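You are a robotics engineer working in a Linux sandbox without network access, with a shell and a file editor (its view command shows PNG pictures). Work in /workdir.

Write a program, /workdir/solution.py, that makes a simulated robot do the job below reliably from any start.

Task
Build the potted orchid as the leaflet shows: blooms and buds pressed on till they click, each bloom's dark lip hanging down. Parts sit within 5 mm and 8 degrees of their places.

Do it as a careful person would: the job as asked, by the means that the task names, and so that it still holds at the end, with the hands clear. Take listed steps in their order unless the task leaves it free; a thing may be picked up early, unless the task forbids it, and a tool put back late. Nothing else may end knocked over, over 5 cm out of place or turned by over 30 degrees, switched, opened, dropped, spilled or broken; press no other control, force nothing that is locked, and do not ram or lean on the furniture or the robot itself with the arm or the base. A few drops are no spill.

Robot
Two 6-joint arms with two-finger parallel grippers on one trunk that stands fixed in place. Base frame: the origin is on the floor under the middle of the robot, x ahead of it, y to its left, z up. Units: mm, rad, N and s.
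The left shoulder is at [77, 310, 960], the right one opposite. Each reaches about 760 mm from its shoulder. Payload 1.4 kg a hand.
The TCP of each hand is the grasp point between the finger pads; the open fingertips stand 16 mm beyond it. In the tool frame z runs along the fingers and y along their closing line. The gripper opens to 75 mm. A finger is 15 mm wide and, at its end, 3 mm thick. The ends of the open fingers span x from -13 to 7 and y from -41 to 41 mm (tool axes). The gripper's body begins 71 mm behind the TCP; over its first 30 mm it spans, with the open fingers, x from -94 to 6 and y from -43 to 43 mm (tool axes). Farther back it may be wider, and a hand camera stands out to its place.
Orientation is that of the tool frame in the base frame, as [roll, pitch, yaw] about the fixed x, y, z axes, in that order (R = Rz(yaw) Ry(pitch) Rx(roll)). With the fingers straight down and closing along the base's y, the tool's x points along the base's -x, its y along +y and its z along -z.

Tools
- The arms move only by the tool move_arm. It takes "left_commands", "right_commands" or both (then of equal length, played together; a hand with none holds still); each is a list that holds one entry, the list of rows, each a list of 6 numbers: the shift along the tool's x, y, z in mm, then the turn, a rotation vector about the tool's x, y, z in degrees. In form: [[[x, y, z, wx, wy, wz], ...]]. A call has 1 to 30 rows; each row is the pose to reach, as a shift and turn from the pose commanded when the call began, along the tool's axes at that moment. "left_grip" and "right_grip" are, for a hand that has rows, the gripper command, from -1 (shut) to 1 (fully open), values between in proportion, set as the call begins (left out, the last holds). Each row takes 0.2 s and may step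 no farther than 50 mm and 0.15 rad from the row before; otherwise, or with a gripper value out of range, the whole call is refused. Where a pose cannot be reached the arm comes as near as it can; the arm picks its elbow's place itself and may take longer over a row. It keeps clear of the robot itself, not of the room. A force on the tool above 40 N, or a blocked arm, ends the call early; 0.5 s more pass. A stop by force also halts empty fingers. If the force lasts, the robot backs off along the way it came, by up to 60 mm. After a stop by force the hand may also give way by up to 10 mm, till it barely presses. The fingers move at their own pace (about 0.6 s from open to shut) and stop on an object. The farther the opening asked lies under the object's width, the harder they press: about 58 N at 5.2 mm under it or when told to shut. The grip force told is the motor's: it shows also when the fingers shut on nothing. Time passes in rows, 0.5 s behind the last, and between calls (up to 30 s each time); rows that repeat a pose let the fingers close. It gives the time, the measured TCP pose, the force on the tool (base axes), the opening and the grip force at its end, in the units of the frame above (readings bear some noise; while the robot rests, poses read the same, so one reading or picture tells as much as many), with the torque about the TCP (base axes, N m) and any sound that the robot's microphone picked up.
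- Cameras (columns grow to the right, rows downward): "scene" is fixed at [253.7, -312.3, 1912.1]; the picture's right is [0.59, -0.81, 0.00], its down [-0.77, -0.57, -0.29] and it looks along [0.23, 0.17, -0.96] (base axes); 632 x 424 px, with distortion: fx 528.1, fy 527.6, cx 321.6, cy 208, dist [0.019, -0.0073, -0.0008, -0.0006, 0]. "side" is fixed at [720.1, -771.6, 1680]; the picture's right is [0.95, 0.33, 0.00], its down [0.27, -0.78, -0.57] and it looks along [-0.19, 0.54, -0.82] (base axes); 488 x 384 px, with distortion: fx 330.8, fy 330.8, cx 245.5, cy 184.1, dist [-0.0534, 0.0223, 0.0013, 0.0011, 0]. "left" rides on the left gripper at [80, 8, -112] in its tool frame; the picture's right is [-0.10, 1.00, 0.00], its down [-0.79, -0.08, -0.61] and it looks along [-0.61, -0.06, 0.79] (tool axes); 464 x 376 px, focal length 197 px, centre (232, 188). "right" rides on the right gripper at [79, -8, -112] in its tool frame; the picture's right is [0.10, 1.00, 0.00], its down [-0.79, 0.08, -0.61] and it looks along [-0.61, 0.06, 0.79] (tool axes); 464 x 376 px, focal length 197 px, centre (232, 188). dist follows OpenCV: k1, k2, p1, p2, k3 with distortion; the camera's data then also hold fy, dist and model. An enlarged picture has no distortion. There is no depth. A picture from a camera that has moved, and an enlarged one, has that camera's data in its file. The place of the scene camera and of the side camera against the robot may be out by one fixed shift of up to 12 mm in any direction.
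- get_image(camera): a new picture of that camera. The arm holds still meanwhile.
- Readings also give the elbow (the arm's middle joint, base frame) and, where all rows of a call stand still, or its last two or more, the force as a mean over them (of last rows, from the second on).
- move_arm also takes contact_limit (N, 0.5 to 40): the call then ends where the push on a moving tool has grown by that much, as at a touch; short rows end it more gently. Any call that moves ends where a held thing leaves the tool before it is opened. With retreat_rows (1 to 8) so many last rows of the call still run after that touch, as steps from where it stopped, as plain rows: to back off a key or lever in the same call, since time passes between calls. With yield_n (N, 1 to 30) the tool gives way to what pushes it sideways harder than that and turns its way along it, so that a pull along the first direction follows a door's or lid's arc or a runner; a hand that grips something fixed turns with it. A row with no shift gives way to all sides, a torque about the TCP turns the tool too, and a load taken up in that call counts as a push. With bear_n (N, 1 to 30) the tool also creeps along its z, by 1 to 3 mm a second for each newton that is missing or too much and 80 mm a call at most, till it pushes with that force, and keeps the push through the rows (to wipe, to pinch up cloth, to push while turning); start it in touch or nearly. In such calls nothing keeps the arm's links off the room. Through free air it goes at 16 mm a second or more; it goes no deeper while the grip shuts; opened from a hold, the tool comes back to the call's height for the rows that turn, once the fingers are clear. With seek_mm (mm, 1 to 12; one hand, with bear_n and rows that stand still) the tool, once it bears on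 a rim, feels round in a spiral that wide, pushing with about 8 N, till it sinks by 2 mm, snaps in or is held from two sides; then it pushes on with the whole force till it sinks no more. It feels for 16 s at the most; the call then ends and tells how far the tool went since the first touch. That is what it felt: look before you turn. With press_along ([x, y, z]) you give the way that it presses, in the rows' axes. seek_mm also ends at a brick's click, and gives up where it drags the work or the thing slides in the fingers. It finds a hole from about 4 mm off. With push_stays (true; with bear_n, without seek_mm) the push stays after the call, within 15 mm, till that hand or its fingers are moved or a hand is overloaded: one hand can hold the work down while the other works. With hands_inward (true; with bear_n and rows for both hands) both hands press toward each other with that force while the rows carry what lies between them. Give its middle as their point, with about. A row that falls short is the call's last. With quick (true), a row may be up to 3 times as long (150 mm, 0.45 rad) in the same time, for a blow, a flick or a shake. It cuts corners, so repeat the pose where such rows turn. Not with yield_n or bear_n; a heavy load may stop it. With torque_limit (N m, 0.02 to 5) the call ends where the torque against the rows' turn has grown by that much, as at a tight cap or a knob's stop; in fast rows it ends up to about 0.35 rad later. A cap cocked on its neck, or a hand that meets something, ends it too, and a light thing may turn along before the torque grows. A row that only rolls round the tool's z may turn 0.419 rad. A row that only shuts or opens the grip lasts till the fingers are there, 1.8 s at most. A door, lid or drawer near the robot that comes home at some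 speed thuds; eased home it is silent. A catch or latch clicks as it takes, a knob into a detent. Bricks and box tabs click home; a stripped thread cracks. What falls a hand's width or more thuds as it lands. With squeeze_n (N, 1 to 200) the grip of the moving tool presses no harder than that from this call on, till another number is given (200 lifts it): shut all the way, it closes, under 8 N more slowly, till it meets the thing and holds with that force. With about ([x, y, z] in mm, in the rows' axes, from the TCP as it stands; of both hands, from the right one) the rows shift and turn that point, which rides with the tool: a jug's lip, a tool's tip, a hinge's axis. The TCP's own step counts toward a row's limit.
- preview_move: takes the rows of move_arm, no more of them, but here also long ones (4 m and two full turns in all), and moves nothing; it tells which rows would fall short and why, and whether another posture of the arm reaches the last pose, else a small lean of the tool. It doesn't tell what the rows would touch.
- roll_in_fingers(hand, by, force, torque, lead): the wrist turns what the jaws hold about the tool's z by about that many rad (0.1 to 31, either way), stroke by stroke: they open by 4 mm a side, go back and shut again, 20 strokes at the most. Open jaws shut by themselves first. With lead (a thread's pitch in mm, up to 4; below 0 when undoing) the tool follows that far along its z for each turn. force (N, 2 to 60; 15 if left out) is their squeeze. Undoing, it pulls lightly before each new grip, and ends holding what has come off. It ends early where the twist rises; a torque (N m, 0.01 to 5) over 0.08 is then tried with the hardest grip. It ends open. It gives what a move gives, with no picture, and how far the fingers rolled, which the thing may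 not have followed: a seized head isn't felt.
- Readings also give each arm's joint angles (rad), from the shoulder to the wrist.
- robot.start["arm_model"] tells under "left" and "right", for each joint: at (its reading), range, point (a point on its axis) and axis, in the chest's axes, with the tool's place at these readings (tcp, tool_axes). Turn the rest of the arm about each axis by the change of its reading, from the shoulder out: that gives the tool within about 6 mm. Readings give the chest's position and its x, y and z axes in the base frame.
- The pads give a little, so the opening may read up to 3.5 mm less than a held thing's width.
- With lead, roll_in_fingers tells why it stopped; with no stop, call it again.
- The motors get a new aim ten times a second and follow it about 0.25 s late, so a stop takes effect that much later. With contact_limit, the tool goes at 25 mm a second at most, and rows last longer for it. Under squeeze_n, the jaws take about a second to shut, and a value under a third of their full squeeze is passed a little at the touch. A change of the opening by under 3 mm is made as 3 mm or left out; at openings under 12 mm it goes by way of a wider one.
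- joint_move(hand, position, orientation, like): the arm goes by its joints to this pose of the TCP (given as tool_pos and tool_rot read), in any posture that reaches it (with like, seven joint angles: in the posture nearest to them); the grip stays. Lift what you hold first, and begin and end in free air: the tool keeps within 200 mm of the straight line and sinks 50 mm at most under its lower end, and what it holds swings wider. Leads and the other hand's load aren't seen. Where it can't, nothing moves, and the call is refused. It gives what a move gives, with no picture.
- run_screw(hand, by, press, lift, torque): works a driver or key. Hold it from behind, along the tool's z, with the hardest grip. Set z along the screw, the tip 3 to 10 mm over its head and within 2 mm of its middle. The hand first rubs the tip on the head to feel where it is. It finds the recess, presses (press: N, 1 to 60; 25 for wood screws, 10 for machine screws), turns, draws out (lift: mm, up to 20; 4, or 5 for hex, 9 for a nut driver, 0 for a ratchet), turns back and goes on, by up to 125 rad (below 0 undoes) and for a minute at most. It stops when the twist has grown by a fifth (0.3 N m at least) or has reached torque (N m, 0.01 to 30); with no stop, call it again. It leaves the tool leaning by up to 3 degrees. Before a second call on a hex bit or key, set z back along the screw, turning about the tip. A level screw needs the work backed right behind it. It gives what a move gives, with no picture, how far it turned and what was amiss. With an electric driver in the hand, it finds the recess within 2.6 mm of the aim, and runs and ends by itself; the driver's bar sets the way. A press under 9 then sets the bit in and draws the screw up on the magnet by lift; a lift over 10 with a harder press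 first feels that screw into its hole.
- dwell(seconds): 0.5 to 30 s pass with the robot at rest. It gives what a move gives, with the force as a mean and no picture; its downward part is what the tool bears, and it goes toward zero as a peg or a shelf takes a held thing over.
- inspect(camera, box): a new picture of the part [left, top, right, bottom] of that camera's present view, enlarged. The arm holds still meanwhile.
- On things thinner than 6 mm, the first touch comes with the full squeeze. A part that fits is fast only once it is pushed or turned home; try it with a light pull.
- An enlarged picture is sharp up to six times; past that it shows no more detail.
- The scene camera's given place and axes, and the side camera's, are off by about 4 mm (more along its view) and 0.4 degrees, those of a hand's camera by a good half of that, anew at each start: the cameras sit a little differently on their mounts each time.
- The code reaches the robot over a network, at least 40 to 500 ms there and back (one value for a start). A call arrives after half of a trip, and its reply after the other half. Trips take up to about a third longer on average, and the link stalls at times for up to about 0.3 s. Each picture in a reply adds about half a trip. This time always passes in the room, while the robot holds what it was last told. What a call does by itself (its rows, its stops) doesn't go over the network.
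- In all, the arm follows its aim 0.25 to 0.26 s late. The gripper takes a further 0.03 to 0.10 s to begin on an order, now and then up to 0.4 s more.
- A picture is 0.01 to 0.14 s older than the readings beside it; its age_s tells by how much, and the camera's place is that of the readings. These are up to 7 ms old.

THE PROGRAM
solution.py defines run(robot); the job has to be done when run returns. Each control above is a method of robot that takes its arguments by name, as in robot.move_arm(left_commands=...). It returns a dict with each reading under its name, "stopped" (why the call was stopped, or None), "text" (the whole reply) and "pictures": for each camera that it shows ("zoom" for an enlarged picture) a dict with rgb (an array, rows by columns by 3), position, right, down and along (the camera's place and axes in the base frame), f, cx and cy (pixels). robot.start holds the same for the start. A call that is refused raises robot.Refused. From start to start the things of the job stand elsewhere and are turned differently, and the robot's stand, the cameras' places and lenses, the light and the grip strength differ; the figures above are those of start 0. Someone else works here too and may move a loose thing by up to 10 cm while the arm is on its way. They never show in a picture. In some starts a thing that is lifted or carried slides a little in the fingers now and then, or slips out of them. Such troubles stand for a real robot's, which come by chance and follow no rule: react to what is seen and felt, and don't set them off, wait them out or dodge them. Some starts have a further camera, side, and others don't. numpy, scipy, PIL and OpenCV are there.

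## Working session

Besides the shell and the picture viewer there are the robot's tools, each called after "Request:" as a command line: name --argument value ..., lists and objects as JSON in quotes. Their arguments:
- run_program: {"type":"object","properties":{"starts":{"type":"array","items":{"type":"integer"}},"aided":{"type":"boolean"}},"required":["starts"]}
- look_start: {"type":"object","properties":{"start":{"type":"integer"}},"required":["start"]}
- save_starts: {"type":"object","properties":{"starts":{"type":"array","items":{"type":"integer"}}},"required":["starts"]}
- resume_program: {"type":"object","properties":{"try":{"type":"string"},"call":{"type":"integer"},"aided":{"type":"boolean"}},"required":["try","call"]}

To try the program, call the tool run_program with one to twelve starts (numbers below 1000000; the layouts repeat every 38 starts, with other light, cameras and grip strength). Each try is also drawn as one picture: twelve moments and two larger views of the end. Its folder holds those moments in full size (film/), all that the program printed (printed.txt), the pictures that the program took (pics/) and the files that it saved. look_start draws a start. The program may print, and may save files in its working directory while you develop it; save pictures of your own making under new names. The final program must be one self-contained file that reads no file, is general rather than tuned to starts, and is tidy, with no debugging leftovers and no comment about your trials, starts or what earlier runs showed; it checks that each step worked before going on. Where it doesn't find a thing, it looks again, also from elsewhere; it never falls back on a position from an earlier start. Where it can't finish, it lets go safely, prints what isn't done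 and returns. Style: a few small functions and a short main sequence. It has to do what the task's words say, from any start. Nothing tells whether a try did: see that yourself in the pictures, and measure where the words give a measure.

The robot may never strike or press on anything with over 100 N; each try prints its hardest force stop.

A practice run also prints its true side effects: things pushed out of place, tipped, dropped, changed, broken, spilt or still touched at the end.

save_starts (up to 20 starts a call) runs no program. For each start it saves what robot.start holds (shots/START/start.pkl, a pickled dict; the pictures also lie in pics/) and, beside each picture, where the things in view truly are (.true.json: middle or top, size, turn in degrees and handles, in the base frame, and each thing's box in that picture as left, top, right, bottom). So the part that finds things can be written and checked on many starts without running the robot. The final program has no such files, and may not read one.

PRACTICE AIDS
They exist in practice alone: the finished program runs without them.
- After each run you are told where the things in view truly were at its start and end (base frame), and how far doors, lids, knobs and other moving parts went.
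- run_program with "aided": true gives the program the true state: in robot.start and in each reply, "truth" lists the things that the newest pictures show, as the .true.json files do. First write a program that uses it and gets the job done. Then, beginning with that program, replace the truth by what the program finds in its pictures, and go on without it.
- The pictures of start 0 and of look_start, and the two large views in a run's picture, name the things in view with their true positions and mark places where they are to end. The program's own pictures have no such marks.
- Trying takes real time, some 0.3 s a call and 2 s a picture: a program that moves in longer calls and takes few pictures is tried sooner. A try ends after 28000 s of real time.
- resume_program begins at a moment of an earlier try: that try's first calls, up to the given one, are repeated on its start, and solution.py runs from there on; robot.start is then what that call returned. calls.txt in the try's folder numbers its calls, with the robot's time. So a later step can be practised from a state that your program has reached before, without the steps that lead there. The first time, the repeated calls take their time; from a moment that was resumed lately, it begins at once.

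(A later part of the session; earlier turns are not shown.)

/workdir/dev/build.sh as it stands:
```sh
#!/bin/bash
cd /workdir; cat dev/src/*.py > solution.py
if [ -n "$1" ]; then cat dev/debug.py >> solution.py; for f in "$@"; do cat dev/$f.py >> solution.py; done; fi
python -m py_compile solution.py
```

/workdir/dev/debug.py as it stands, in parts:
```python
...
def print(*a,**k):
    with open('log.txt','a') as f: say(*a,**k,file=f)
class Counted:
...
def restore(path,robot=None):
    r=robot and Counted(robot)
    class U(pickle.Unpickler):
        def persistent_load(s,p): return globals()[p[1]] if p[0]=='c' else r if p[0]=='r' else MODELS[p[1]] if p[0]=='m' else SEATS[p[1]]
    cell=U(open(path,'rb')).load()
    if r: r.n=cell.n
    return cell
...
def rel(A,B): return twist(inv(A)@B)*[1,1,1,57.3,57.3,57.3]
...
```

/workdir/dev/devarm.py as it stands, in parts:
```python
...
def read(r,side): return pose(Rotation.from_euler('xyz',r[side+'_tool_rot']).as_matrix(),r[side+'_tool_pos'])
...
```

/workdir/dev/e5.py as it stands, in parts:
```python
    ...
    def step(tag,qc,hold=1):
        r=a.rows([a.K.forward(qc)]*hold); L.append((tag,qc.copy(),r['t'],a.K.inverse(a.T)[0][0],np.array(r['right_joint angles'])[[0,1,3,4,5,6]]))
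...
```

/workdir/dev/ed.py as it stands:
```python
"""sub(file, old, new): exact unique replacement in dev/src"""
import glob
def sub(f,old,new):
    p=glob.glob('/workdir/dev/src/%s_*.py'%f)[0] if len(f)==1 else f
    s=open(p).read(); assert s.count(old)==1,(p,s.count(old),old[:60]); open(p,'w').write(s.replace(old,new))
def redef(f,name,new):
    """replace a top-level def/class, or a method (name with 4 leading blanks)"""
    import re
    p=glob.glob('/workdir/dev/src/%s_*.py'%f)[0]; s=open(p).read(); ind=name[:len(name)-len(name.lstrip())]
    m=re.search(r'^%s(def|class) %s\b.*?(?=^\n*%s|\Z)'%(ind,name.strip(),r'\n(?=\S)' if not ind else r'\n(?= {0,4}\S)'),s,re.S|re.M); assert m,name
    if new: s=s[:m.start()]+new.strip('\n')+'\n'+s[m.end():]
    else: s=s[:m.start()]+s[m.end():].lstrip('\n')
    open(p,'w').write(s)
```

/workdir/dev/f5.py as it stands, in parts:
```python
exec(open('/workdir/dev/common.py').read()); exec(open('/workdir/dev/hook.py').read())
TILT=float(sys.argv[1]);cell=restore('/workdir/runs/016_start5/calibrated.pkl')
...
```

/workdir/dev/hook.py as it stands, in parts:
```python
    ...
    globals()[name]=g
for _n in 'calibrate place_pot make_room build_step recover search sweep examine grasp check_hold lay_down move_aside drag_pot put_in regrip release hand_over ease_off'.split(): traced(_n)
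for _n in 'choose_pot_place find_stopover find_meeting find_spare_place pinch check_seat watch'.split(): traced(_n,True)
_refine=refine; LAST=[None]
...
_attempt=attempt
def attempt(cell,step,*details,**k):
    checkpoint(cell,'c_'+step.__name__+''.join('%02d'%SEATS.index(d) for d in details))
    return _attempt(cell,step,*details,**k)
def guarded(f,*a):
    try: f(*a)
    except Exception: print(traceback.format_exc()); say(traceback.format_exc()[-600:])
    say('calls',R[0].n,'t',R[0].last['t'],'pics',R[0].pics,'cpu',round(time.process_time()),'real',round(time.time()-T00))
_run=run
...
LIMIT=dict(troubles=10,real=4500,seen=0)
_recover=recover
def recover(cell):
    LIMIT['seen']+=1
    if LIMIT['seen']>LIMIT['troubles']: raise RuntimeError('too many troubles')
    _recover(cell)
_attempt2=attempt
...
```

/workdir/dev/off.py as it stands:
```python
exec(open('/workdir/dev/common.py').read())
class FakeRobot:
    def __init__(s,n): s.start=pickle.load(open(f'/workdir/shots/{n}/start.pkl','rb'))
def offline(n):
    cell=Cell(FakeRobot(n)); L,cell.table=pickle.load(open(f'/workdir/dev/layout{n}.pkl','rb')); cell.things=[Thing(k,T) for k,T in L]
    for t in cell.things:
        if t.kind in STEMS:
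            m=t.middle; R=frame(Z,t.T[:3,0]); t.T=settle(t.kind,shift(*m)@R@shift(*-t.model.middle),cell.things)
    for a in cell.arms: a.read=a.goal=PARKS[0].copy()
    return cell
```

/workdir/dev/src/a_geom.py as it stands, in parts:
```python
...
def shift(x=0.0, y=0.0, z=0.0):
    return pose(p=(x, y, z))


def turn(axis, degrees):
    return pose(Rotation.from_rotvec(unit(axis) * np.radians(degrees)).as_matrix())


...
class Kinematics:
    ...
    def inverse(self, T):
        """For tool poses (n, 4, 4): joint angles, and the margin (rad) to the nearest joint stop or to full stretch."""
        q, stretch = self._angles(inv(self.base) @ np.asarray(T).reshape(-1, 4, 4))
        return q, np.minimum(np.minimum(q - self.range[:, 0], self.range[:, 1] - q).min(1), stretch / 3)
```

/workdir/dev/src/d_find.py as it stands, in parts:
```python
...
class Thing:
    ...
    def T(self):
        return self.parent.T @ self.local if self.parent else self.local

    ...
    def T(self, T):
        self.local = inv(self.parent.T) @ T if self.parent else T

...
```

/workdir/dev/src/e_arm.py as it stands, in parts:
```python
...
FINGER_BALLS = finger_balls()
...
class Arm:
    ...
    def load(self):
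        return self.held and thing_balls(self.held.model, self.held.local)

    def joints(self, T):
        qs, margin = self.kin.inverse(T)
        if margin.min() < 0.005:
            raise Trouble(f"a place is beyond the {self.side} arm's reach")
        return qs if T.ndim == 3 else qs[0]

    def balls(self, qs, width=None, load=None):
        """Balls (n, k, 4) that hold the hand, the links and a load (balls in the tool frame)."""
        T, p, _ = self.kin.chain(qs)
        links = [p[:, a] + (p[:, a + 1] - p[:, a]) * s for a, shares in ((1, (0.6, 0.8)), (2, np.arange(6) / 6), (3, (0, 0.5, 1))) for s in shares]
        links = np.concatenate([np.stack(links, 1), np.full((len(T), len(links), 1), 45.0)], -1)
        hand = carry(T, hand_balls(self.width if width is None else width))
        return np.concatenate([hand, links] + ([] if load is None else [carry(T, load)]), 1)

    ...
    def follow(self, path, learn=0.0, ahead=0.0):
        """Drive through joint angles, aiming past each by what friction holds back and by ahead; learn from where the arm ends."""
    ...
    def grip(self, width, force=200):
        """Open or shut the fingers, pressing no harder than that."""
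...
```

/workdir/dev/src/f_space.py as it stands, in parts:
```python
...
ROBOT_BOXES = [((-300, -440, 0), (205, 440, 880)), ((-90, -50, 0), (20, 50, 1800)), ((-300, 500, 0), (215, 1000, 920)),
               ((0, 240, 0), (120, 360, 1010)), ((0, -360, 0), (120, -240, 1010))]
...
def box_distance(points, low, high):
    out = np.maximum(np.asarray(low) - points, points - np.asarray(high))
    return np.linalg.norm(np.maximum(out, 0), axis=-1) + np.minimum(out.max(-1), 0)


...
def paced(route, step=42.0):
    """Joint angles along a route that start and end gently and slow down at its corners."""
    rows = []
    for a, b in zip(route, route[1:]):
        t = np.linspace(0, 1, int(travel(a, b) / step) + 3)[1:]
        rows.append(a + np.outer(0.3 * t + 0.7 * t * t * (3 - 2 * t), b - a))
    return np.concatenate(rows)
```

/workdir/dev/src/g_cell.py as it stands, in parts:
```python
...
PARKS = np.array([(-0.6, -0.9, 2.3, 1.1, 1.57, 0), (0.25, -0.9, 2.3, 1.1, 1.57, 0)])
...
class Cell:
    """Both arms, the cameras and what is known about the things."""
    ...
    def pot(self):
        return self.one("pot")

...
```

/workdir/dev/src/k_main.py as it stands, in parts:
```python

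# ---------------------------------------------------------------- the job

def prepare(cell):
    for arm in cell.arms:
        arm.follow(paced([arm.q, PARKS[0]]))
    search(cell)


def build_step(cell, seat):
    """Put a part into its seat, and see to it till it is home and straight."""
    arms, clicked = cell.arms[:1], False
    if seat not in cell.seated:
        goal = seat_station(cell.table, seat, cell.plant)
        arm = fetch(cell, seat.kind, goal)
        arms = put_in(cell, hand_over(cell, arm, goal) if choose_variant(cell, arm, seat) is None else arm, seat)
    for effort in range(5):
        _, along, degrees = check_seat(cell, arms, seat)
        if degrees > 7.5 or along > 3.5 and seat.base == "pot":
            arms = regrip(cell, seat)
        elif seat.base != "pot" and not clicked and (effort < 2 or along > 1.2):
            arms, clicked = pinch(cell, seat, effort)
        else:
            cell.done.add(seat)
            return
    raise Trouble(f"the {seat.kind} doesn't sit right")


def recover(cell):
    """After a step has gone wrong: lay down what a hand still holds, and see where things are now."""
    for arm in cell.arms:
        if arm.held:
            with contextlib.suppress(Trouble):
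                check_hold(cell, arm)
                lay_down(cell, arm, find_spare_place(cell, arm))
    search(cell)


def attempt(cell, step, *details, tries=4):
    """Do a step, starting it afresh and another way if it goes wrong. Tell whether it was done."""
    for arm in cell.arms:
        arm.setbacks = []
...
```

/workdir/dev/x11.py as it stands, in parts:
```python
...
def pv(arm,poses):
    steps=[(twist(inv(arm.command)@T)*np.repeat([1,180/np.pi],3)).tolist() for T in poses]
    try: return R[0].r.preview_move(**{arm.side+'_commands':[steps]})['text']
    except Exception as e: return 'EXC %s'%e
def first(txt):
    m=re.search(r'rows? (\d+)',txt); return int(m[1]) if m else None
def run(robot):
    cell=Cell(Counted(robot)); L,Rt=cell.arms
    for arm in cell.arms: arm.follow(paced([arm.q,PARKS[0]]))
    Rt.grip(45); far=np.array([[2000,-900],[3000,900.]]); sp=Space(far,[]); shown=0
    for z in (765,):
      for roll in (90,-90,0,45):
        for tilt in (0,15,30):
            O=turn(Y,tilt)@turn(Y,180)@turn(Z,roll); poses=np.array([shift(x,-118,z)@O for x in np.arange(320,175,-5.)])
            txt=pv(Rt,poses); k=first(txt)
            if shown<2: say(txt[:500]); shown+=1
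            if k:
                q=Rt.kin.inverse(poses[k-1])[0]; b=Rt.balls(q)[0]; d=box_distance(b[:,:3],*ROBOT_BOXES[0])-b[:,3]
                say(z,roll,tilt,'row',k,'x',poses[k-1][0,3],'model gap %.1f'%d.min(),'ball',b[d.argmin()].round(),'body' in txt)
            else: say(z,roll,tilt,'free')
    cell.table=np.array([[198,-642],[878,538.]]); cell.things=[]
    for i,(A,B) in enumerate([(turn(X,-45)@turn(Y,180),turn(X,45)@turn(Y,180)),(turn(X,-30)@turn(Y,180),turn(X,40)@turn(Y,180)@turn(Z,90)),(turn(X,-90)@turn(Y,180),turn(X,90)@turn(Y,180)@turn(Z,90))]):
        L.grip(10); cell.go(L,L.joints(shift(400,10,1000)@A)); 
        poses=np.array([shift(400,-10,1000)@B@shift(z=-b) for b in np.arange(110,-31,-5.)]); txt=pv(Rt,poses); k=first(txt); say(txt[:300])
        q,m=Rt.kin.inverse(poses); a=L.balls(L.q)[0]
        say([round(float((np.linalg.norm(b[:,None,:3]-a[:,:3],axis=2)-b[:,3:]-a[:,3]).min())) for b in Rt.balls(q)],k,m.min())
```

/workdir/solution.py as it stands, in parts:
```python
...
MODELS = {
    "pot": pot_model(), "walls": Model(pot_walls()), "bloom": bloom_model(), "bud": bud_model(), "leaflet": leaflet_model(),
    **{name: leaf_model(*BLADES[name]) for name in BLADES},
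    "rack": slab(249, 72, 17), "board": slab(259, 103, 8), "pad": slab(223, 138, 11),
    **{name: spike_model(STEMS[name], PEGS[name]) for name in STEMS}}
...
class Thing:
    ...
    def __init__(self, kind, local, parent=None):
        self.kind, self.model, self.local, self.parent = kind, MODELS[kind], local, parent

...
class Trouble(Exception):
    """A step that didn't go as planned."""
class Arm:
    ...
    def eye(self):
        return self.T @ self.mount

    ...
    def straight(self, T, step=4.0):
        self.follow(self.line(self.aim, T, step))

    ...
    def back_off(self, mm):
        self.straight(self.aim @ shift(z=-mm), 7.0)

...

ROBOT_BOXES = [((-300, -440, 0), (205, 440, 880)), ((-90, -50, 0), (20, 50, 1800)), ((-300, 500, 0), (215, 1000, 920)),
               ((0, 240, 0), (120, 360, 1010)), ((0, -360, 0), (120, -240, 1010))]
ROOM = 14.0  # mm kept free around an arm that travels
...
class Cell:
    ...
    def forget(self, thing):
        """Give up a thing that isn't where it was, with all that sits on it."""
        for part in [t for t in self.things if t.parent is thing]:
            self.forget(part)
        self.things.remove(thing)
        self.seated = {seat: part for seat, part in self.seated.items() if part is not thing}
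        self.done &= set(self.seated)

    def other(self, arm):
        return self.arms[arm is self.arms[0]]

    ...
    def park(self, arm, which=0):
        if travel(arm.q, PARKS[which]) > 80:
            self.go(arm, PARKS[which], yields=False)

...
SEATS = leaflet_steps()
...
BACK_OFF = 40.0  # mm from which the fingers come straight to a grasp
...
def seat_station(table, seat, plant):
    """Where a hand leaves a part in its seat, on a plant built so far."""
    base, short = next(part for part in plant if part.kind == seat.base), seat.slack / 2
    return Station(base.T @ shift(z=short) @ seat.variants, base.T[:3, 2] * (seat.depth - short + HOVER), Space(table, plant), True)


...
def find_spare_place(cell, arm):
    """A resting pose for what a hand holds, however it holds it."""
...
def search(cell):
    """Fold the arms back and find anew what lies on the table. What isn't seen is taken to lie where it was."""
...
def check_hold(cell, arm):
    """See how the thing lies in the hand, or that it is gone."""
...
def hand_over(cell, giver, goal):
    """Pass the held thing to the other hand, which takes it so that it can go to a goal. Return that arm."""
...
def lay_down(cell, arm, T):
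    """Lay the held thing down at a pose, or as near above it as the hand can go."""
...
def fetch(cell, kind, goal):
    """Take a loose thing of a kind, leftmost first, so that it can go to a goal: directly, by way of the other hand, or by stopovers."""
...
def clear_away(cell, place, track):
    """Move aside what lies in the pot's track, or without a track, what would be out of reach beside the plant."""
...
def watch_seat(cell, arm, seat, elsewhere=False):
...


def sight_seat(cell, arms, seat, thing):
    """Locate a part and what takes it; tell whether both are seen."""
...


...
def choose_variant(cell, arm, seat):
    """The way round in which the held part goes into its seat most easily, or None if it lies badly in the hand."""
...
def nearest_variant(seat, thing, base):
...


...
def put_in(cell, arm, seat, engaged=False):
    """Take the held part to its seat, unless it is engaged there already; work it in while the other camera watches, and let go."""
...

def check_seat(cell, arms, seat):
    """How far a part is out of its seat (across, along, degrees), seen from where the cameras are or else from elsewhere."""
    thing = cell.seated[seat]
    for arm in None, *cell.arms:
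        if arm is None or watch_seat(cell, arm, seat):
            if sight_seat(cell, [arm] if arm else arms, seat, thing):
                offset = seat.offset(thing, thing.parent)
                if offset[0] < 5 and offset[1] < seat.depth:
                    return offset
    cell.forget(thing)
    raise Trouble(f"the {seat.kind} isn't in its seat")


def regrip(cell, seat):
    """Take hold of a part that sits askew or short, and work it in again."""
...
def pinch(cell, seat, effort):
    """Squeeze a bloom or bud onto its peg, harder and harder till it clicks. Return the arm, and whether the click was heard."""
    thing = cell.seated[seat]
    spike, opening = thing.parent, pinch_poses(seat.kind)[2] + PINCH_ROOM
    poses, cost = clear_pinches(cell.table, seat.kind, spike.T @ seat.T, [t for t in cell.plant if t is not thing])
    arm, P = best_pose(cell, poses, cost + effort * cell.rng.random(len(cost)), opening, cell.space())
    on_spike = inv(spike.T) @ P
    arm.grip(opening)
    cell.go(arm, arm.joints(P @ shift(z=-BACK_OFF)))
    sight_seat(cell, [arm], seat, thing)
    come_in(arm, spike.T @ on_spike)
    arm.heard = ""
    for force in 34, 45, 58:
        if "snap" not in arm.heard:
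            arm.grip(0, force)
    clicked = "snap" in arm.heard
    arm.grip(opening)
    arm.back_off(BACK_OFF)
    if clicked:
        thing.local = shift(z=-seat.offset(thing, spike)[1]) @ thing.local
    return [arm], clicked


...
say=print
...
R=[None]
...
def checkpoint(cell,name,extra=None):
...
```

```bash
cd /workdir; python - <<'E'
s=open('/workdir/dev/x11.py').read()
s=s[:s.index('def run(robot)')]+'''
def run(robot):
    cell=Cell(Counted(robot)); L,Rt=cell.arms; rng=np.random.default_rng(1); out=[]
    for arm in cell.arms: arm.follow(paced([arm.q,PARKS[0]]))
    Rt.grip(45); Rt.follow(paced([Rt.q,Rt.joints(shift(380,-150,900)@turn(Y,180))]))
    while len(out)<260:
        O=turn(Z,rng.uniform(-180,180))@turn(Y,rng.uniform(0,45))@turn(Z,rng.uniform(-180,180))@turn(Y,180); y=rng.uniform(-560,100)
        if len(out)%4: z=rng.uniform(750,880); poses=np.array([shift(x,y,z)@O for x in np.linspace(300,132,29)])
        else: x=rng.uniform(100,230); poses=np.array([shift(x,y,z)@O for z in np.linspace(950,782,29)])
        q,m=Rt.kin.inverse(poses); n=np.r_[m>0.05,False].argmin()
        if n<20: continue
        txt=pv(Rt,poses[:n]); k=first(txt)
        if k and (k<3 or 'body' not in txt): continue
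        out.append((q[:n],k,txt))
    pickle.dump((out,[Rt.balls(q) for q,_,_ in out]),open('probe.pkl','wb'))
'''
open('/workdir/dev/x11.py','w').write(s)
E
dev/build.sh x11
```

```text
(no output)
```

Request:
run_program --starts '[9]'

```text
start 9: the program ran to its end; ended at 30 s after 277 calls; force stops 0; side effects: none; picture: runs/036_start9/film.png
truly, at the start (base frame, mm): orchid pot middle [510.0, -86.0, 779.0], turned 108.0 degrees; long orchid leaf middle [325.0, -84.0, 770.0], turned 0.0 degrees; long orchid leaf middle [325.0, 52.0, 770.0], turned 0.0 degrees; short orchid leaf middle [305.0, -16.0, 770.0], turned 0.0 degrees; short orchid leaf middle [217.0, -118.0, 749.0], turned 87.0 degrees; tall flower spike middle [465.0, 270.0, 759.0], turned -30.0 degrees; short flower spike middle [545.0, -378.0, 759.0], turned -97.0 degrees; orchid bloom middle [249.0, 123.0, 749.0], turned -166.0 degrees; orchid bloom middle [442.0, 22.0, 749.0], turned -21.0 degrees; orchid bloom middle [258.0, 189.0, 757.0], turned 147.0 degrees; orchid bloom middle [309.0, 483.0, 749.0], turned 95.0 degrees; orchid bloom middle [265.0, 261.0, 757.0], turned -76.0 degrees; orchid bloom middle [339.0, 266.0, 757.0], turned -131.0 degrees; orchid bud middle [283.0, 408.0, 747.0], turned 133.0 degrees; orchid bloom middle [398.0, -148.0, 749.0], turned -157.0 degrees; orchid bloom middle [322.0, -222.0, 757.0], turned -146.0 degrees
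truly, at the end (base frame, mm): orchid pot middle [510.0, -86.0, 779.0], turned 108.0 degrees; long orchid leaf middle [325.0, -84.0, 770.0], turned 0.0 degrees; long orchid leaf middle [325.0, 52.0, 770.0], turned 0.0 degrees; short orchid leaf middle [305.0, -16.0, 770.0], turned 0.0 degrees; short orchid leaf middle [217.0, -118.0, 749.0], turned 87.0 degrees; tall flower spike middle [465.0, 270.0, 759.0], turned -30.0 degrees; short flower spike middle [545.0, -378.0, 759.0], turned -97.0 degrees; orchid bloom middle [249.0, 123.0, 749.0], turned -166.0 degrees; orchid bloom middle [442.0, 22.0, 749.0], turned -21.0 degrees; orchid bloom middle [258.0, 189.0, 757.0], turned 147.0 degrees; orchid bloom middle [309.0, 483.0, 749.0], turned 95.0 degrees; orchid bloom middle [265.0, 261.0, 757.0], turned -76.0 degrees; orchid bloom middle [339.0, 266.0, 757.0], turned -131.0 degrees; orchid bud middle [283.0, 408.0, 747.0], turned 133.0 degrees; orchid bloom middle [398.0, -148.0, 749.0], turned -157.0 degrees; orchid bloom middle [322.0, -222.0, 757.0], turned -146.0 degrees
```

```bash
cd /workdir; cat > /tmp/a.py <<'E'
exec(open('/workdir/dev/off.py').read())
from scipy.optimize import differential_evolution
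out,B=pickle.load(open('runs/036_start9/probe.pkl','rb')); print(len(out),sum(bool(k) for _,k,_ in out))
def gaps(p):
    lo,hi=(-300,-p[3],p[2]),(p[0],p[3],p[1]); r=[]
    for (q,k,_),b in zip(out,B):
        b=b[(k-2 if k else len(b)-1):(k if k else len(b))]; d=(box_distance(b[...,:3],lo,hi)-b[...,3]).min(1); r.append(d.mean() if k else min(d[0],0))
    return np.array(r)
res=differential_evolution(lambda p:np.abs(gaps(p)).clip(0,25).sum(),[(120,220),(780,920),(0,880),(350,600)],maxiter=25,popsize=10,seed=0); print(res.x)
g=gaps(res.x); hit=np.array([bool(k) for _,k,_ in out]); print(np.percentile(g[hit],[0,5,25,50,75,95,100]),np.sort(g[~hit])[:8])
nf=len(FINGER_BALLS)*2
rows=[]
for (q,k,_),b,gg in zip(out,B,g):
    if k:
        b=b[k-1]; d=box_distance(b[:,:3],(-300,-res.x[3],res.x[2]),(res.x[0],res.x[3],res.x[1]))-b[:,3]; j=d.argmin(); rows.append((b[j,3],gg,*b[j,:3]))
rows=np.array(rows)
for r in sorted(set(rows[:,0].round())):
    m=rows[rows[:,0].round()==r]; print(r,len(m),np.percentile(m[:,1],[0,25,50,75,100]))
print(rows[np.argsort(-np.abs(rows[:,1]))[:12]].round())
E
python /tmp/a.py
```

```text
260 221
[159.81 858.94 785.2  427.38]
[-13.54  -6.12  -2.     0.16   2.79  21.64  70.14] [-2.28  0.    0.    0.    0.    0.    0.    0.  ]
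2.0 77 [-3.56  0.43  2.23  4.62 70.14]
3.0 15 [-1.37 -0.14  1.35  2.93  5.2 ]
5.0 13 [-1.87  0.76  2.08  2.6  28.25]
7.0 16 [-3.08 -2.13 -0.78  0.92 21.64]
11.0 15 [-6.17 -3.21 -1.5   2.48 23.4 ]
15.0 18 [-7.72 -4.98 -2.37  1.52 37.53]
17.0 63 [-8.33 -3.63 -1.9  -0.   14.51]
18.0 4 [-13.54 -13.04 -10.62  -6.29  -0.04]
[[   2.   70.  227. -179.  878.]
 [   2.   65.  155. -392.  922.]
 [   2.   61.  159. -149.  918.]
 [   2.   56.  113. -160.  914.]
 [   2.   55.  157. -376.  913.]
 [  15.   38.  193. -248.  897.]
 [   2.   36.  123. -430.  894.]
 [   2.   34.  166. -211.  892.]
 [  15.   30.  198. -263.  875.]
 [   5.   28.  189. -417.  866.]
 [  11.   23.  191. -181.  862.]
 [   7.   22.  182. -432.  873.]]
```

```bash
cd /workdir; cat > /tmp/a.py <<'E'
exec(open('/workdir/dev/off.py').read())
out,B=pickle.load(open('runs/036_start9/probe.pkl','rb'))
bx=[((-300,-440,0),(190,440,878))]+ROBOT_BOXES[1:]
rows=[]
for (q,k,txt),b in zip(out,B):
    if k:
        b=b[k-1]; d=np.array([box_distance(b[:,:3],*c)-b[:,3]+8 for c in bx]); i,j=np.unravel_index(d.argmin(),d.shape); rows.append((d.min(),i,*b[j],*q[k-1]))
rows=np.array(rows); print(np.percentile(rows[:,0],[0,25,50,75,90,95,100])); print(rows[np.argsort(-rows[:,0])[:14]].round(1))
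E
python /tmp/a.py
```

```text
[-50.49 -25.15 -20.69 -16.27 -11.89  -5.35  28.17]
[[  28.2    4.    88.5 -315.9 1047.2   17.    -0.4   -0.4    2.4    1.2    1.6   -0.1]
 [   8.5    4.    82.3 -268.8 1027.5   17.     1.2   -0.5    2.4    1.     1.7   -0.1]
 [   4.7    4.    85.5 -343.6 1023.7   17.    -0.9   -0.4    2.4    1.     1.8   -0. ]
 [   1.6    4.   130.6 -268.1  957.7   17.     0.3   -0.4    2.6    0.6    1.3   -0.1]
 [   0.8    0.   190.1 -416.2  875.1    7.4   -0.3   -0.1    2.6    0.6    2.     0.2]
 [  -0.4    0.   155.7 -448.9  835.9   17.3   -1.     0.2    2.5    0.4    1.6    1. ]
 [  -3.8    4.    89.7 -259.4 1015.2   17.     0.8   -0.6    2.4    0.9    1.6    0.1]
 [  -4.1    0.   171.6 -430.4  867.1    2.5   -1.2   -0.3    2.5    0.9    1.5    1.8]
 [  -4.7    0.   164.1 -429.3  810.9    2.    -1.     0.4    2.2    1.     1.6    1. ]
 [  -4.8    0.   182.  -432.   872.6    7.4   -0.6   -0.3    2.6    0.5    1.7    0.2]
 [  -5.     0.   131.9 -429.5  867.     2.5   -1.    -0.2    2.4    1.1    1.9    1.9]
 [  -5.4    0.   174.8 -429.6  867.6    3.    -0.5   -0.3    2.6    0.7    2.    -0.5]
 [  -6.6    4.    98.4 -355.6 1012.4   17.    -0.9   -0.2    2.4    1.     1.6   -0. ]
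 [  -7.6    0.   158.9 -427.2  865.1    2.8   -0.8   -0.4    2.6    0.7    1.8   -0.3]]
```

```bash
cd /workdir; cat > dev/g10.py <<'E'
exec(open('/workdir/dev/off.py').read())
for f in sorted(glob.glob('runs/%s/c_*.pkl'%sys.argv[1]),key=os.path.getmtime):
    c=restore(f); print(f[-16:-4],'pot',c.pot.T[:2,3].round(),'%.1f'%np.degrees(np.arctan2(c.pot.T[1,0],c.pot.T[0,0])),*[rel(s.T,t.local).round(1) for s,t in c.seated.items() if 'spike' in s.kind])
E
python dev/g10.py 033_start7; tail -5 runs/033_start7/printed.txt | cut -c1-300; cat start0/pics/000_scene.json | head -c 600; ls start0/pics
```

```text
build_step05 pot [501. -85.] -0.6 [ 0.1  0.4  0.1  0.1 -0.   0.8]
build_step06 pot [501. -85.] -0.6 [ 1.5  1.9 -2.7  1.9  0.1  0.3]
build_step07 pot [501. -85.] -0.6 [ 0.3 -0.4  1.3  1.1  0.   0.7]
build_step08 pot [501. -85.] -0.6 [ 2.7  1.6 -2.  -0.3  0.2  0.5]
build_step09 pot [501. -85.] -0.6 [ 1.9  2.3 -0.5  1.1  0.2  1.3]
build_step10 pot [501. -85.] -0.6 [ 1.3  2.3  1.7 -0.8  0.2  1.2]
build_step11 pot [501. -85.] -0.6 [ 1.2  1.1  2.5  0.2 -0.1  0.9]
build_step12 pot [501. -85.] -0.6 [ 0.6  2.4 -0.7  0.9 -0.1  1.2]
build_step13 pot [502. -87.] -0.4 [ 0.6  2.4 -0.7  0.9 -0.1  1.2] [-0.1  1.1 -0.2  0.2  0.  -0.3]
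build_step14 pot [502. -87.] -0.4 [ 0.6  2.4 -0.7  0.9 -0.1  1.2] [ 0.5  0.7 -0.2  0.3 -0.7 -0.2]
build_step15 pot [502. -87.] -0.4 [ 0.6  2.4 -0.7  0.9 -0.1  1.2] [ 1.9  1.4  0.8 -0.6 -0.6  0.2]
build_step16 pot [502. -87.] -0.4 [ 0.6  2.4 -0.7  0.9 -0.1  1.2] [ 1.8  2.2  0.6  0.8 -0.8  0.3]
build_step17 pot [502. -87.] -0.4 [ 0.6  2.4 -0.7  0.9 -0.1  1.2] [ 2.1  1.6  3.4 -0.9 -0.5 -0.4]
start7/c_end pot [502. -87.] -0.4 [ 0.6  2.4 -0.7  0.9 -0.1  1.2] [ 2.1  0.6  4.5 -0.4 -1.1  0.2]
    if time.time()-T00>LIMIT['real']: checkpoint(cell,'c_end'); raise RuntimeError('time')
                                                                ^^^^^^^^^^^^^^^^^^^^^^^^^^
RuntimeError: time

calls 1483 t 3105.9 pics 378 cpu 148 real 2721
{"position": [253.7, -312.3, 1912.1], "right": [0.5908, -0.8068, 0.0], "down": [-0.7729, -0.566, -0.287], "along": [0.2316, 0.1696, -0.9579], "f": 528.1, "cx": 321.6, "cy": 208.0, "fy": 527.6, "dist": [0.019, -0.0073, -0.0008, -0.0006, 0], "model": "radial", "age_s": 0.139}000_left.json
000_left.png
000_right.json
000_right.png
000_scene.json
000_scene.png
000_side.json
000_side.png
```

```bash
cd /workdir; cat > /tmp/e.py <<'E'
import sys; sys.path.insert(0,'/workdir/dev')
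from ed import *
sub('f','''ROBOT_BOXES = [((-300, -440, 0), (205, 440, 880)), ((-90, -50, 0), (20, 50, 1800)), ((-300, 500, 0), (215, 1000, 920)),
               ((0, 240, 0), (120, 360, 1010)), ((0, -360, 0), (120, -240, 1010))]''','''ROBOT_BOXES = [((-300, -455, 0), (190, 455, 878)), ((-90, -50, 0), (20, 50, 1800)), ((-300, 500, 0), (215, 1000, 920)),
               ((0, 235, 0), (135, 365, 1050)), ((0, -365, 0), (135, -235, 1050))]''')
sub('d','''self.kind, self.model, self.local, self.parent = kind, MODELS[kind], local, parent''','''self.kind, self.model, self.local, self.parent, self.clicked = kind, MODELS[kind], local, parent, False''')
redef('j','check_seat','''
def check_seat(cell, arms, seat):
    """How far a part is out of its seat (along, degrees), seen from where some cameras are or else from elsewhere; None if it isn't there."""
    thing = cell.seated[seat]
    nearest = min(cell.arms, key=lambda arm: np.linalg.norm(arm.eye[:3, 3] - thing.middle))
    for arm, elsewhere in (None, False), (nearest, False), (cell.other(nearest), False), (nearest, True):
        if (watch_seat(cell, arm, seat, elsewhere) if arm else arms) and sight_seat(cell, [arm] if arm else arms, seat, thing):
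            across, along, degrees = seat.offset(thing, thing.parent)
            if across < 5 and along < seat.depth:
                return along, degrees
        thing.local = nearest_variant(seat, thing, thing.parent)
    return None
''')
sub('j','''Return the arm, and whether the click was heard."""''','''Return the arm."""''')
sub('j','''    clicked = "snap" in arm.heard
    arm.grip(opening)
    arm.back_off(BACK_OFF)
    if clicked:
        thing.local = shift(z=-seat.offset(thing, spike)[1]) @ thing.local
    return [arm], clicked
''','''    if "snap" in arm.heard:
        thing.clicked, thing.local = True, nearest_variant(seat, thing, spike)
    arm.grip(opening)
    arm.back_off(BACK_OFF)
    return [arm]
''')
open('/workdir/dev/src/k_main.py','w').write('''

# ---------------------------------------------------------------- the job

def prepare(cell):
    for arm in cell.arms:
        arm.follow(paced([arm.q, PARKS[0]]))
    search(cell)


def make_room(cell):
    clear_away(cell, cell.pot.T, np.zeros((0, 3)))


def askew(seat, along, degrees):
    return degrees > 7.5 or along > 3.5 and seat.base == "pot"


def build_step(cell, seat):
    """Put a part into its seat, and see to it till it is home and straight."""
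    arms = []
    if seat not in cell.seated:
        goal = seat_station(cell.table, seat, cell.plant)
        arm = fetch(cell, seat.kind, goal)
        arms = put_in(cell, hand_over(cell, arm, goal) if choose_variant(cell, arm, seat) is None else arm, seat)
    for effort in range(5):
        thing, offset = cell.seated[seat], check_seat(cell, arms, seat)
        if offset is None and not thing.clicked:
            cell.forget(thing)
            raise Trouble(f"the {seat.kind} isn't in its seat")
        if offset and askew(seat, *offset):
            arms = regrip(cell, seat)
        elif seat.base != "pot" and not thing.clicked and (effort < 2 or offset[0] > 1.2):
            arms = pinch(cell, seat, effort)
        else:
            cell.done.add(seat)
            return
    raise Trouble(f"the {seat.kind} doesn't sit right")


def build(cell):
    """Do the steps that are still open, in the leaflet's order. Of the long leaves, the one toward the table's middle comes first."""
    for seat in (SEATS[1::-1] if cell.pot.T[1, 3] > 0 else SEATS[:2]) + SEATS[2:]:
        if seat not in cell.done and any(part.kind == seat.base for part in cell.plant):
            attempt(cell, build_step, seat)


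def review(cell):
    """Look at every part once more; one that has shifted since it was put in counts as not done."""
    for seat in [seat for seat in SEATS if seat in cell.done]:
        offset = check_seat(cell, [], seat)
        if offset and askew(seat, *offset):
            cell.done.remove(seat)


def free_hands(cell):
    for arm in cell.arms:
        if arm.held:
            with contextlib.suppress(Trouble):
                check_hold(cell, arm)
                lay_down(cell, arm, find_spare_place(cell, arm))


def withdraw(cell):
    free_hands(cell)
    for arm in cell.arms:
        cell.park(arm)


def attempt(cell, step, *details, tries=4):
    """Do a step; if it goes wrong, see where things are now and start it afresh, another way. Tell whether it was done."""
    for arm in cell.arms:
        arm.setbacks = []
    for i in range(tries):
        try:
            if i or any(arm.held for arm in cell.arms):
                free_hands(cell)
                search(cell)
            step(cell, *details)
            return True
        except (Trouble, cell.robot.Refused) as trouble:
            print(f"{step.__name__}: {trouble}")
            for arm in cell.arms:
                arm.setbacks.append(arm.q)
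    return False


def run(robot):
    cell = Cell(robot)
    if attempt(cell, prepare) and attempt(cell, calibrate):
        attempt(cell, place_pot)
        attempt(cell, make_room, tries=2)
        build(cell)
        attempt(cell, review, tries=2)
        build(cell)
    attempt(cell, withdraw)
    undone = [f"{seat.kind} on the {seat.base}" for seat in SEATS if seat not in cell.done]
    print("Not done: " + ", ".join(undone) if undone else "The orchid is built.")
''')
sub('dev/hook.py',"build_step recover search","build_step review free_hands search")
sub('dev/hook.py','''_recover=recover
def recover(cell):
    LIMIT['seen']+=1
    if LIMIT['seen']>LIMIT['troubles']: raise RuntimeError('too many troubles')
    _recover(cell)''','''_recover=free_hands
def free_hands(cell):
    LIMIT['seen']+=1
    if LIMIT['seen']>LIMIT['troubles']: checkpoint(cell,'c_end'); raise RuntimeError('too many troubles')
    _recover(cell)''')
sub('dev/hook.py','''    checkpoint(cell,'c_'+step.__name__+''.join('%02d'%SEATS.index(d) for d in details))
    return _attempt(cell,step,*details,**k)''','''    CELL[0]=cell; checkpoint(cell,'c_'+step.__name__+''.join('%02d'%SEATS.index(d) for d in details)+'b'*os.path.exists('c_review.pkl'))
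    return _attempt(cell,step,*details,**k)
CELL=[None]''')
sub('dev/hook.py','''    say('calls',R[0].n''','''    say('done',len(CELL[0].done),'troubles',LIMIT['seen'],'calls',R[0].n''')
E
python /tmp/e.py; dev/build.sh hook; python -m pyflakes solution.py 2>/dev/null | head
```

```text
(no output)
```

Request:
run_program --starts '[2,9,11,5]'

```text
start 2: the program ran to its end; ended at 61 s after 38 calls; force stops 0; side effects: none; picture: runs/037_start2/film.png
truly, at the start (base frame, mm): orchid pot middle [480.0, -4.0, 779.0], turned 84.0 degrees; long orchid leaf middle [379.0, -69.0, 755.0], turned -109.0 degrees; long orchid leaf middle [378.0, 88.0, 770.0], turned -1.0 degrees; short orchid leaf middle [356.0, 20.0, 770.0], turned -1.0 degrees; short orchid leaf middle [289.0, -121.0, 762.0], turned 4.0 degrees; tall flower spike middle [622.0, 333.0, 759.0], turned -36.0 degrees; short flower spike middle [503.0, -347.0, 759.0], turned -105.0 degrees; orchid bloom middle [291.0, 170.0, 749.0], turned 78.0 degrees; orchid bloom middle [410.0, 182.0, 757.0], turned -57.0 degrees; orchid bloom middle [310.0, 267.0, 750.0], turned -179.0 degrees; orchid bloom middle [549.0, 116.0, 749.0], turned 162.0 degrees; orchid bloom middle [341.0, 332.0, 757.0], turned -82.0 degrees; orchid bloom middle [415.0, 330.0, 757.0], turned -137.0 degrees; orchid bud middle [273.0, 430.0, 747.0], turned -141.0 degrees; orchid bloom middle [341.0, -187.0, 757.0], turned -98.0 degrees; orchid bloom middle [298.0, -341.0, 749.0], turned -100.0 degrees
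truly, at the end (base frame, mm): orchid pot middle [480.0, -4.0, 779.0], turned 84.0 degrees; long orchid leaf middle [379.0, -69.0, 755.0], turned -109.0 degrees; long orchid leaf middle [378.0, 88.0, 770.0], turned -1.0 degrees; short orchid leaf middle [356.0, 20.0, 770.0], turned -1.0 degrees; short orchid leaf middle [289.0, -121.0, 762.0], turned 4.0 degrees; tall flower spike middle [622.0, 333.0, 759.0], turned -36.0 degrees; short flower spike middle [503.0, -347.0, 759.0], turned -105.0 degrees; orchid bloom middle [291.0, 170.0, 749.0], turned 78.0 degrees; orchid bloom middle [410.0, 182.0, 757.0], turned -57.0 degrees; orchid bloom middle [310.0, 267.0, 750.0], turned -179.0 degrees; orchid bloom middle [549.0, 116.0, 749.0], turned 162.0 degrees; orchid bloom middle [341.0, 332.0, 757.0], turned -82.0 degrees; orchid bloom middle [415.0, 330.0, 757.0], turned -137.0 degrees; orchid bud middle [273.0, 430.0, 747.0], turned -141.0 degrees; orchid bloom middle [341.0, -187.0, 757.0], turned -98.0 degrees; orchid bloom middle [298.0, -341.0, 749.0], turned -100.0 degrees
done 0 troubles 4 calls 38 t 11.0 pics 36 cpu 61 real 122

start 9: the program ran to its end; ended at 1162 s after 551 calls; force stops 0; side effects: orchid leaf3 is still touched; picture: runs/037_start9/film.png
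truly, at the start (base frame, mm): orchid pot middle [510.0, -86.0, 779.0], turned 108.0 degrees; long orchid leaf middle [325.0, -84.0, 770.0], turned 0.0 degrees; long orchid leaf middle [325.0, 52.0, 770.0], turned 0.0 degrees; short orchid leaf middle [305.0, -16.0, 770.0], turned 0.0 degrees; short orchid leaf middle [217.0, -118.0, 749.0], turned 87.0 degrees; tall flower spike middle [465.0, 270.0, 759.0], turned -30.0 degrees; short flower spike middle [545.0, -378.0, 759.0], turned -97.0 degrees; orchid bloom middle [249.0, 123.0, 749.0], turned -166.0 degrees; orchid bloom middle [442.0, 22.0, 749.0], turned -21.0 degrees; orchid bloom middle [258.0, 189.0, 757.0], turned 147.0 degrees; orchid bloom middle [309.0, 483.0, 749.0], turned 95.0 degrees; orchid bloom middle [265.0, 261.0, 757.0], turned -76.0 degrees; orchid bloom middle [339.0, 266.0, 757.0], turned -131.0 degrees; orchid bud middle [283.0, 408.0, 747.0], turned 133.0 degrees; orchid bloom middle [398.0, -148.0, 749.0], turned -157.0 degrees; orchid bloom middle [322.0, -222.0, 757.0], turned -146.0 degrees
truly, at the end (base frame, mm): orchid pot middle [484.0, -131.0, 779.0], turned 92.0 degrees; long orchid leaf middle [487.0, -222.0, 818.0], turned -88.0 degrees; long orchid leaf middle [375.0, -545.0, 750.0], turned -61.0 degrees; short orchid leaf middle [549.0, -129.0, 819.0], turned 2.0 degrees; short orchid leaf middle [116.0, -149.0, 74.0], turned 130.0 degrees; tall flower spike middle [479.0, -27.0, 898.0], turned -88.0 degrees; short flower spike middle [545.0, -378.0, 759.0], turned -97.0 degrees; orchid bloom middle [249.0, 123.0, 749.0], turned -166.0 degrees; orchid bloom middle [442.0, 22.0, 749.0], turned -21.0 degrees; orchid bloom middle [258.0, 189.0, 757.0], turned 147.0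 degrees; orchid bloom middle [453.0, -125.0, 824.0], turned 170.0 degrees; orchid bloom middle [511.0, 360.0, 761.0], turned 79.0 degrees; orchid bloom middle [472.0, -98.0, 944.0], turned -88.0 degrees; orchid bud middle [283.0, 408.0, 747.0], turned 133.0 degrees; orchid bloom middle [398.0, -148.0, 749.0], turned -157.0 degrees; orchid bloom middle [322.0, -222.0, 757.0], turned -146.0 degrees
ep, seat)
    ~~~~~~~^^^^^^^^^^^^^^^^^^^^^^^^
  File "solution.py", line 2528, in attempt
    return _attempt2(cell,step,*details,**k)
  File "solution.py", line 2511, in attempt
    return _attempt(cell,step,*details,**k)
  File "solution.py", line 2367, in attempt
    free_hands(cell)
    ~~~~~~~~~~^^^^^^
  File "solution.py", line 2523, in free_hands
    if LIMIT['seen']>LIMIT['troubles']: checkpoint(cell,'c_end'); raise RuntimeError('too many troubles')
                                                                  ^^^^^^^^^^^^^^^^^^^^^^^^^^^^^^^^^^^^^^^
RuntimeError: too many troubles

done 4 troubles 11 calls 551 t 1162.5 pics 250 cpu 287 real 1287

start 11: the program ran to its end; ended at 139 s after 30 calls; force stops 0; side effects: none; picture: runs/037_start11/film.png
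truly, at the start (base frame, mm): orchid pot middle [611.0, 41.0, 779.0], turned -89.0 degrees; long orchid leaf middle [425.0, 16.0, 770.0], turned 0.0 degrees; long orchid leaf middle [425.0, 152.0, 770.0], turned 0.0 degrees; short orchid leaf middle [405.0, 84.0, 770.0], turned 0.0 degrees; short orchid leaf middle [321.0, -59.0, 753.0], turned -63.0 degrees; tall flower spike middle [661.0, 352.0, 759.0], turned -63.0 degrees; short flower spike middle [570.0, -244.0, 759.0], turned -176.0 degrees; orchid bloom middle [384.0, 249.0, 757.0], turned -89.0 degrees; orchid bloom middle [458.0, 250.0, 757.0], turned -54.0 degrees; orchid bloom middle [342.0, 294.0, 749.0], turned 98.0 degrees; orchid bloom middle [569.0, 135.0, 749.0], turned -100.0 degrees; orchid bloom middle [432.0, 555.0, 749.0], turned 107.0 degrees; orchid bloom middle [328.0, 384.0, 749.0], turned 129.0 degrees; orchid bud middle [398.0, 433.0, 755.0], turned -63.0 degrees; orchid bloom middle [309.0, -339.0, 749.0], turned -136.0 degrees; orchid bloom middle [349.0, -134.0, 749.0], turned -173.0 degrees
truly, at the end (base frame, mm): orchid pot middle [611.0, 41.0, 779.0], turned -89.0 degrees; long orchid leaf middle [425.0, 16.0, 770.0], turned 0.0 degrees; long orchid leaf middle [425.0, 152.0, 770.0], turned 0.0 degrees; short orchid leaf middle [405.0, 84.0, 770.0], turned 0.0 degrees; short orchid leaf middle [321.0, -59.0, 753.0], turned -63.0 degrees; tall flower spike middle [661.0, 352.0, 759.0], turned -63.0 degrees; short flower spike middle [570.0, -244.0, 759.0], turned -176.0 degrees; orchid bloom middle [384.0, 249.0, 757.0], turned -89.0 degrees; orchid bloom middle [458.0, 250.0, 757.0], turned -54.0 degrees; orchid bloom middle [342.0, 294.0, 749.0], turned 98.0 degrees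; orchid bloom middle [569.0, 135.0, 749.0], turned -100.0 degrees; orchid bloom middle [432.0, 555.0, 749.0], turned 107.0 degrees; orchid bloom middle [328.0, 384.0, 749.0], turned 129.0 degrees; orchid bud middle [398.0, 433.0, 755.0], turned -63.0 degrees; orchid bloom middle [309.0, -339.0, 749.0], turned -136.0 degrees; orchid bloom middle [349.0, -134.0, 749.0], turned -173.0 degrees
step,*details,**k)
  File "solution.py", line 2511, in attempt
    return _attempt(cell,step,*details,**k)
  File "solution.py", line 2369, in attempt
    step(cell, *details)
    ~~~~^^^^^^^^^^^^^^^^
  File "solution.py", line 2465, in g
    r=f(*a,**k)
  File "solution.py", line 1431, in calibrate
    fingers[arm.side] = sight_fingers(cell, arm)
                        ~~~~~~~~~~~~~^^^^^^^^^^^
  File "solution.py", line 1400, in sight_fingers
    cell.go(arm, qs[travel(qs, arm.q).argmin()])
                    ~~~~~~~~~~~~~~~~~~~~~~~~^^
ValueError: attempt to get argmin of an empty sequence

done 0 troubles 0 calls 30 t 138.2 pics 17 cpu 60 real 154

start 5: the program ran to its end; ended at 95 s after 32 calls; force stops 0; side effects: none; picture: runs/037_start5/film.png
truly, at the start (base frame, mm): orchid pot middle [470.0, 34.0, 779.0], turned -69.0 degrees; long orchid leaf middle [325.0, -34.0, 770.0], turned 0.0 degrees; long orchid leaf middle [325.0, 102.0, 770.0], turned 0.0 degrees; short orchid leaf middle [305.0, 34.0, 770.0], turned 0.0 degrees; short orchid leaf middle [305.0, -102.0, 770.0], turned 0.0 degrees; tall flower spike middle [470.0, 299.0, 759.0], turned -25.0 degrees; short flower spike middle [516.0, -326.0, 759.0], turned -153.0 degrees; orchid bloom middle [280.0, 205.0, 757.0], turned -88.0 degrees; orchid bloom middle [354.0, 207.0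, 757.0], turned -53.0 degrees; orchid bloom middle [278.0, 279.0, 757.0], turned -108.0 degrees; orchid bloom middle [352.0, 281.0, 757.0], turned -38.0 degrees; orchid bloom middle [227.0, 356.0, 749.0], turned -29.0 degrees; orchid bloom middle [350.0, 355.0, 757.0], turned -133.0 degrees; orchid bud middle [317.0, 525.0, 747.0], turned 53.0 degrees; orchid bloom middle [215.0, -231.0, 749.0], turned -155.0 degrees; orchid bloom middle [367.0, -171.0, 757.0], turned -57.0 degrees
truly, at the end (base frame, mm): orchid pot middle [470.0, 34.0, 779.0], turned -69.0 degrees; long orchid leaf middle [325.0, -34.0, 770.0], turned 0.0 degrees; long orchid leaf middle [325.0, 102.0, 770.0], turned 0.0 degrees; short orchid leaf middle [305.0, 34.0, 770.0], turned 0.0 degrees; short orchid leaf middle [305.0, -102.0, 770.0], turned 0.0 degrees; tall flower spike middle [470.0, 299.0, 759.0], turned -25.0 degrees; short flower spike middle [516.0, -326.0, 759.0], turned -153.0 degrees; orchid bloom middle [280.0, 205.0, 757.0], turned -88.0 degrees; orchid bloom middle [354.0, 207.0, 757.0], turned -53.0 degrees; orchid bloom middle [278.0, 279.0, 757.0], turned -108.0 degrees; orchid bloom middle [352.0, 281.0, 757.0], turned -38.0 degrees; orchid bloom middle [227.0, 356.0, 749.0], turned -29.0 degrees; orchid bloom middle [350.0, 355.0, 757.0], turned -133.0 degrees; orchid bud middle [317.0, 525.0, 747.0], turned 53.0 degrees; orchid bloom middle [215.0, -231.0, 749.0], turned -155.0 degrees; orchid bloom middle [367.0, -171.0, 757.0], turned -57.0 degrees
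step,*details,**k)
  File "solution.py", line 2511, in attempt
    return _attempt(cell,step,*details,**k)
  File "solution.py", line 2369, in attempt
    step(cell, *details)
    ~~~~^^^^^^^^^^^^^^^^
  File "solution.py", line 2465, in g
    r=f(*a,**k)
  File "solution.py", line 1431, in calibrate
    fingers[arm.side] = sight_fingers(cell, arm)
                        ~~~~~~~~~~~~~^^^^^^^^^^^
  File "solution.py", line 1400, in sight_fingers
    cell.go(arm, qs[travel(qs, arm.q).argmin()])
                    ~~~~~~~~~~~~~~~~~~~~~~~~^^
ValueError: attempt to get argmin of an empty sequence

done 0 troubles 0 calls 32 t 95.3 pics 17 cpu 32 real 108
```

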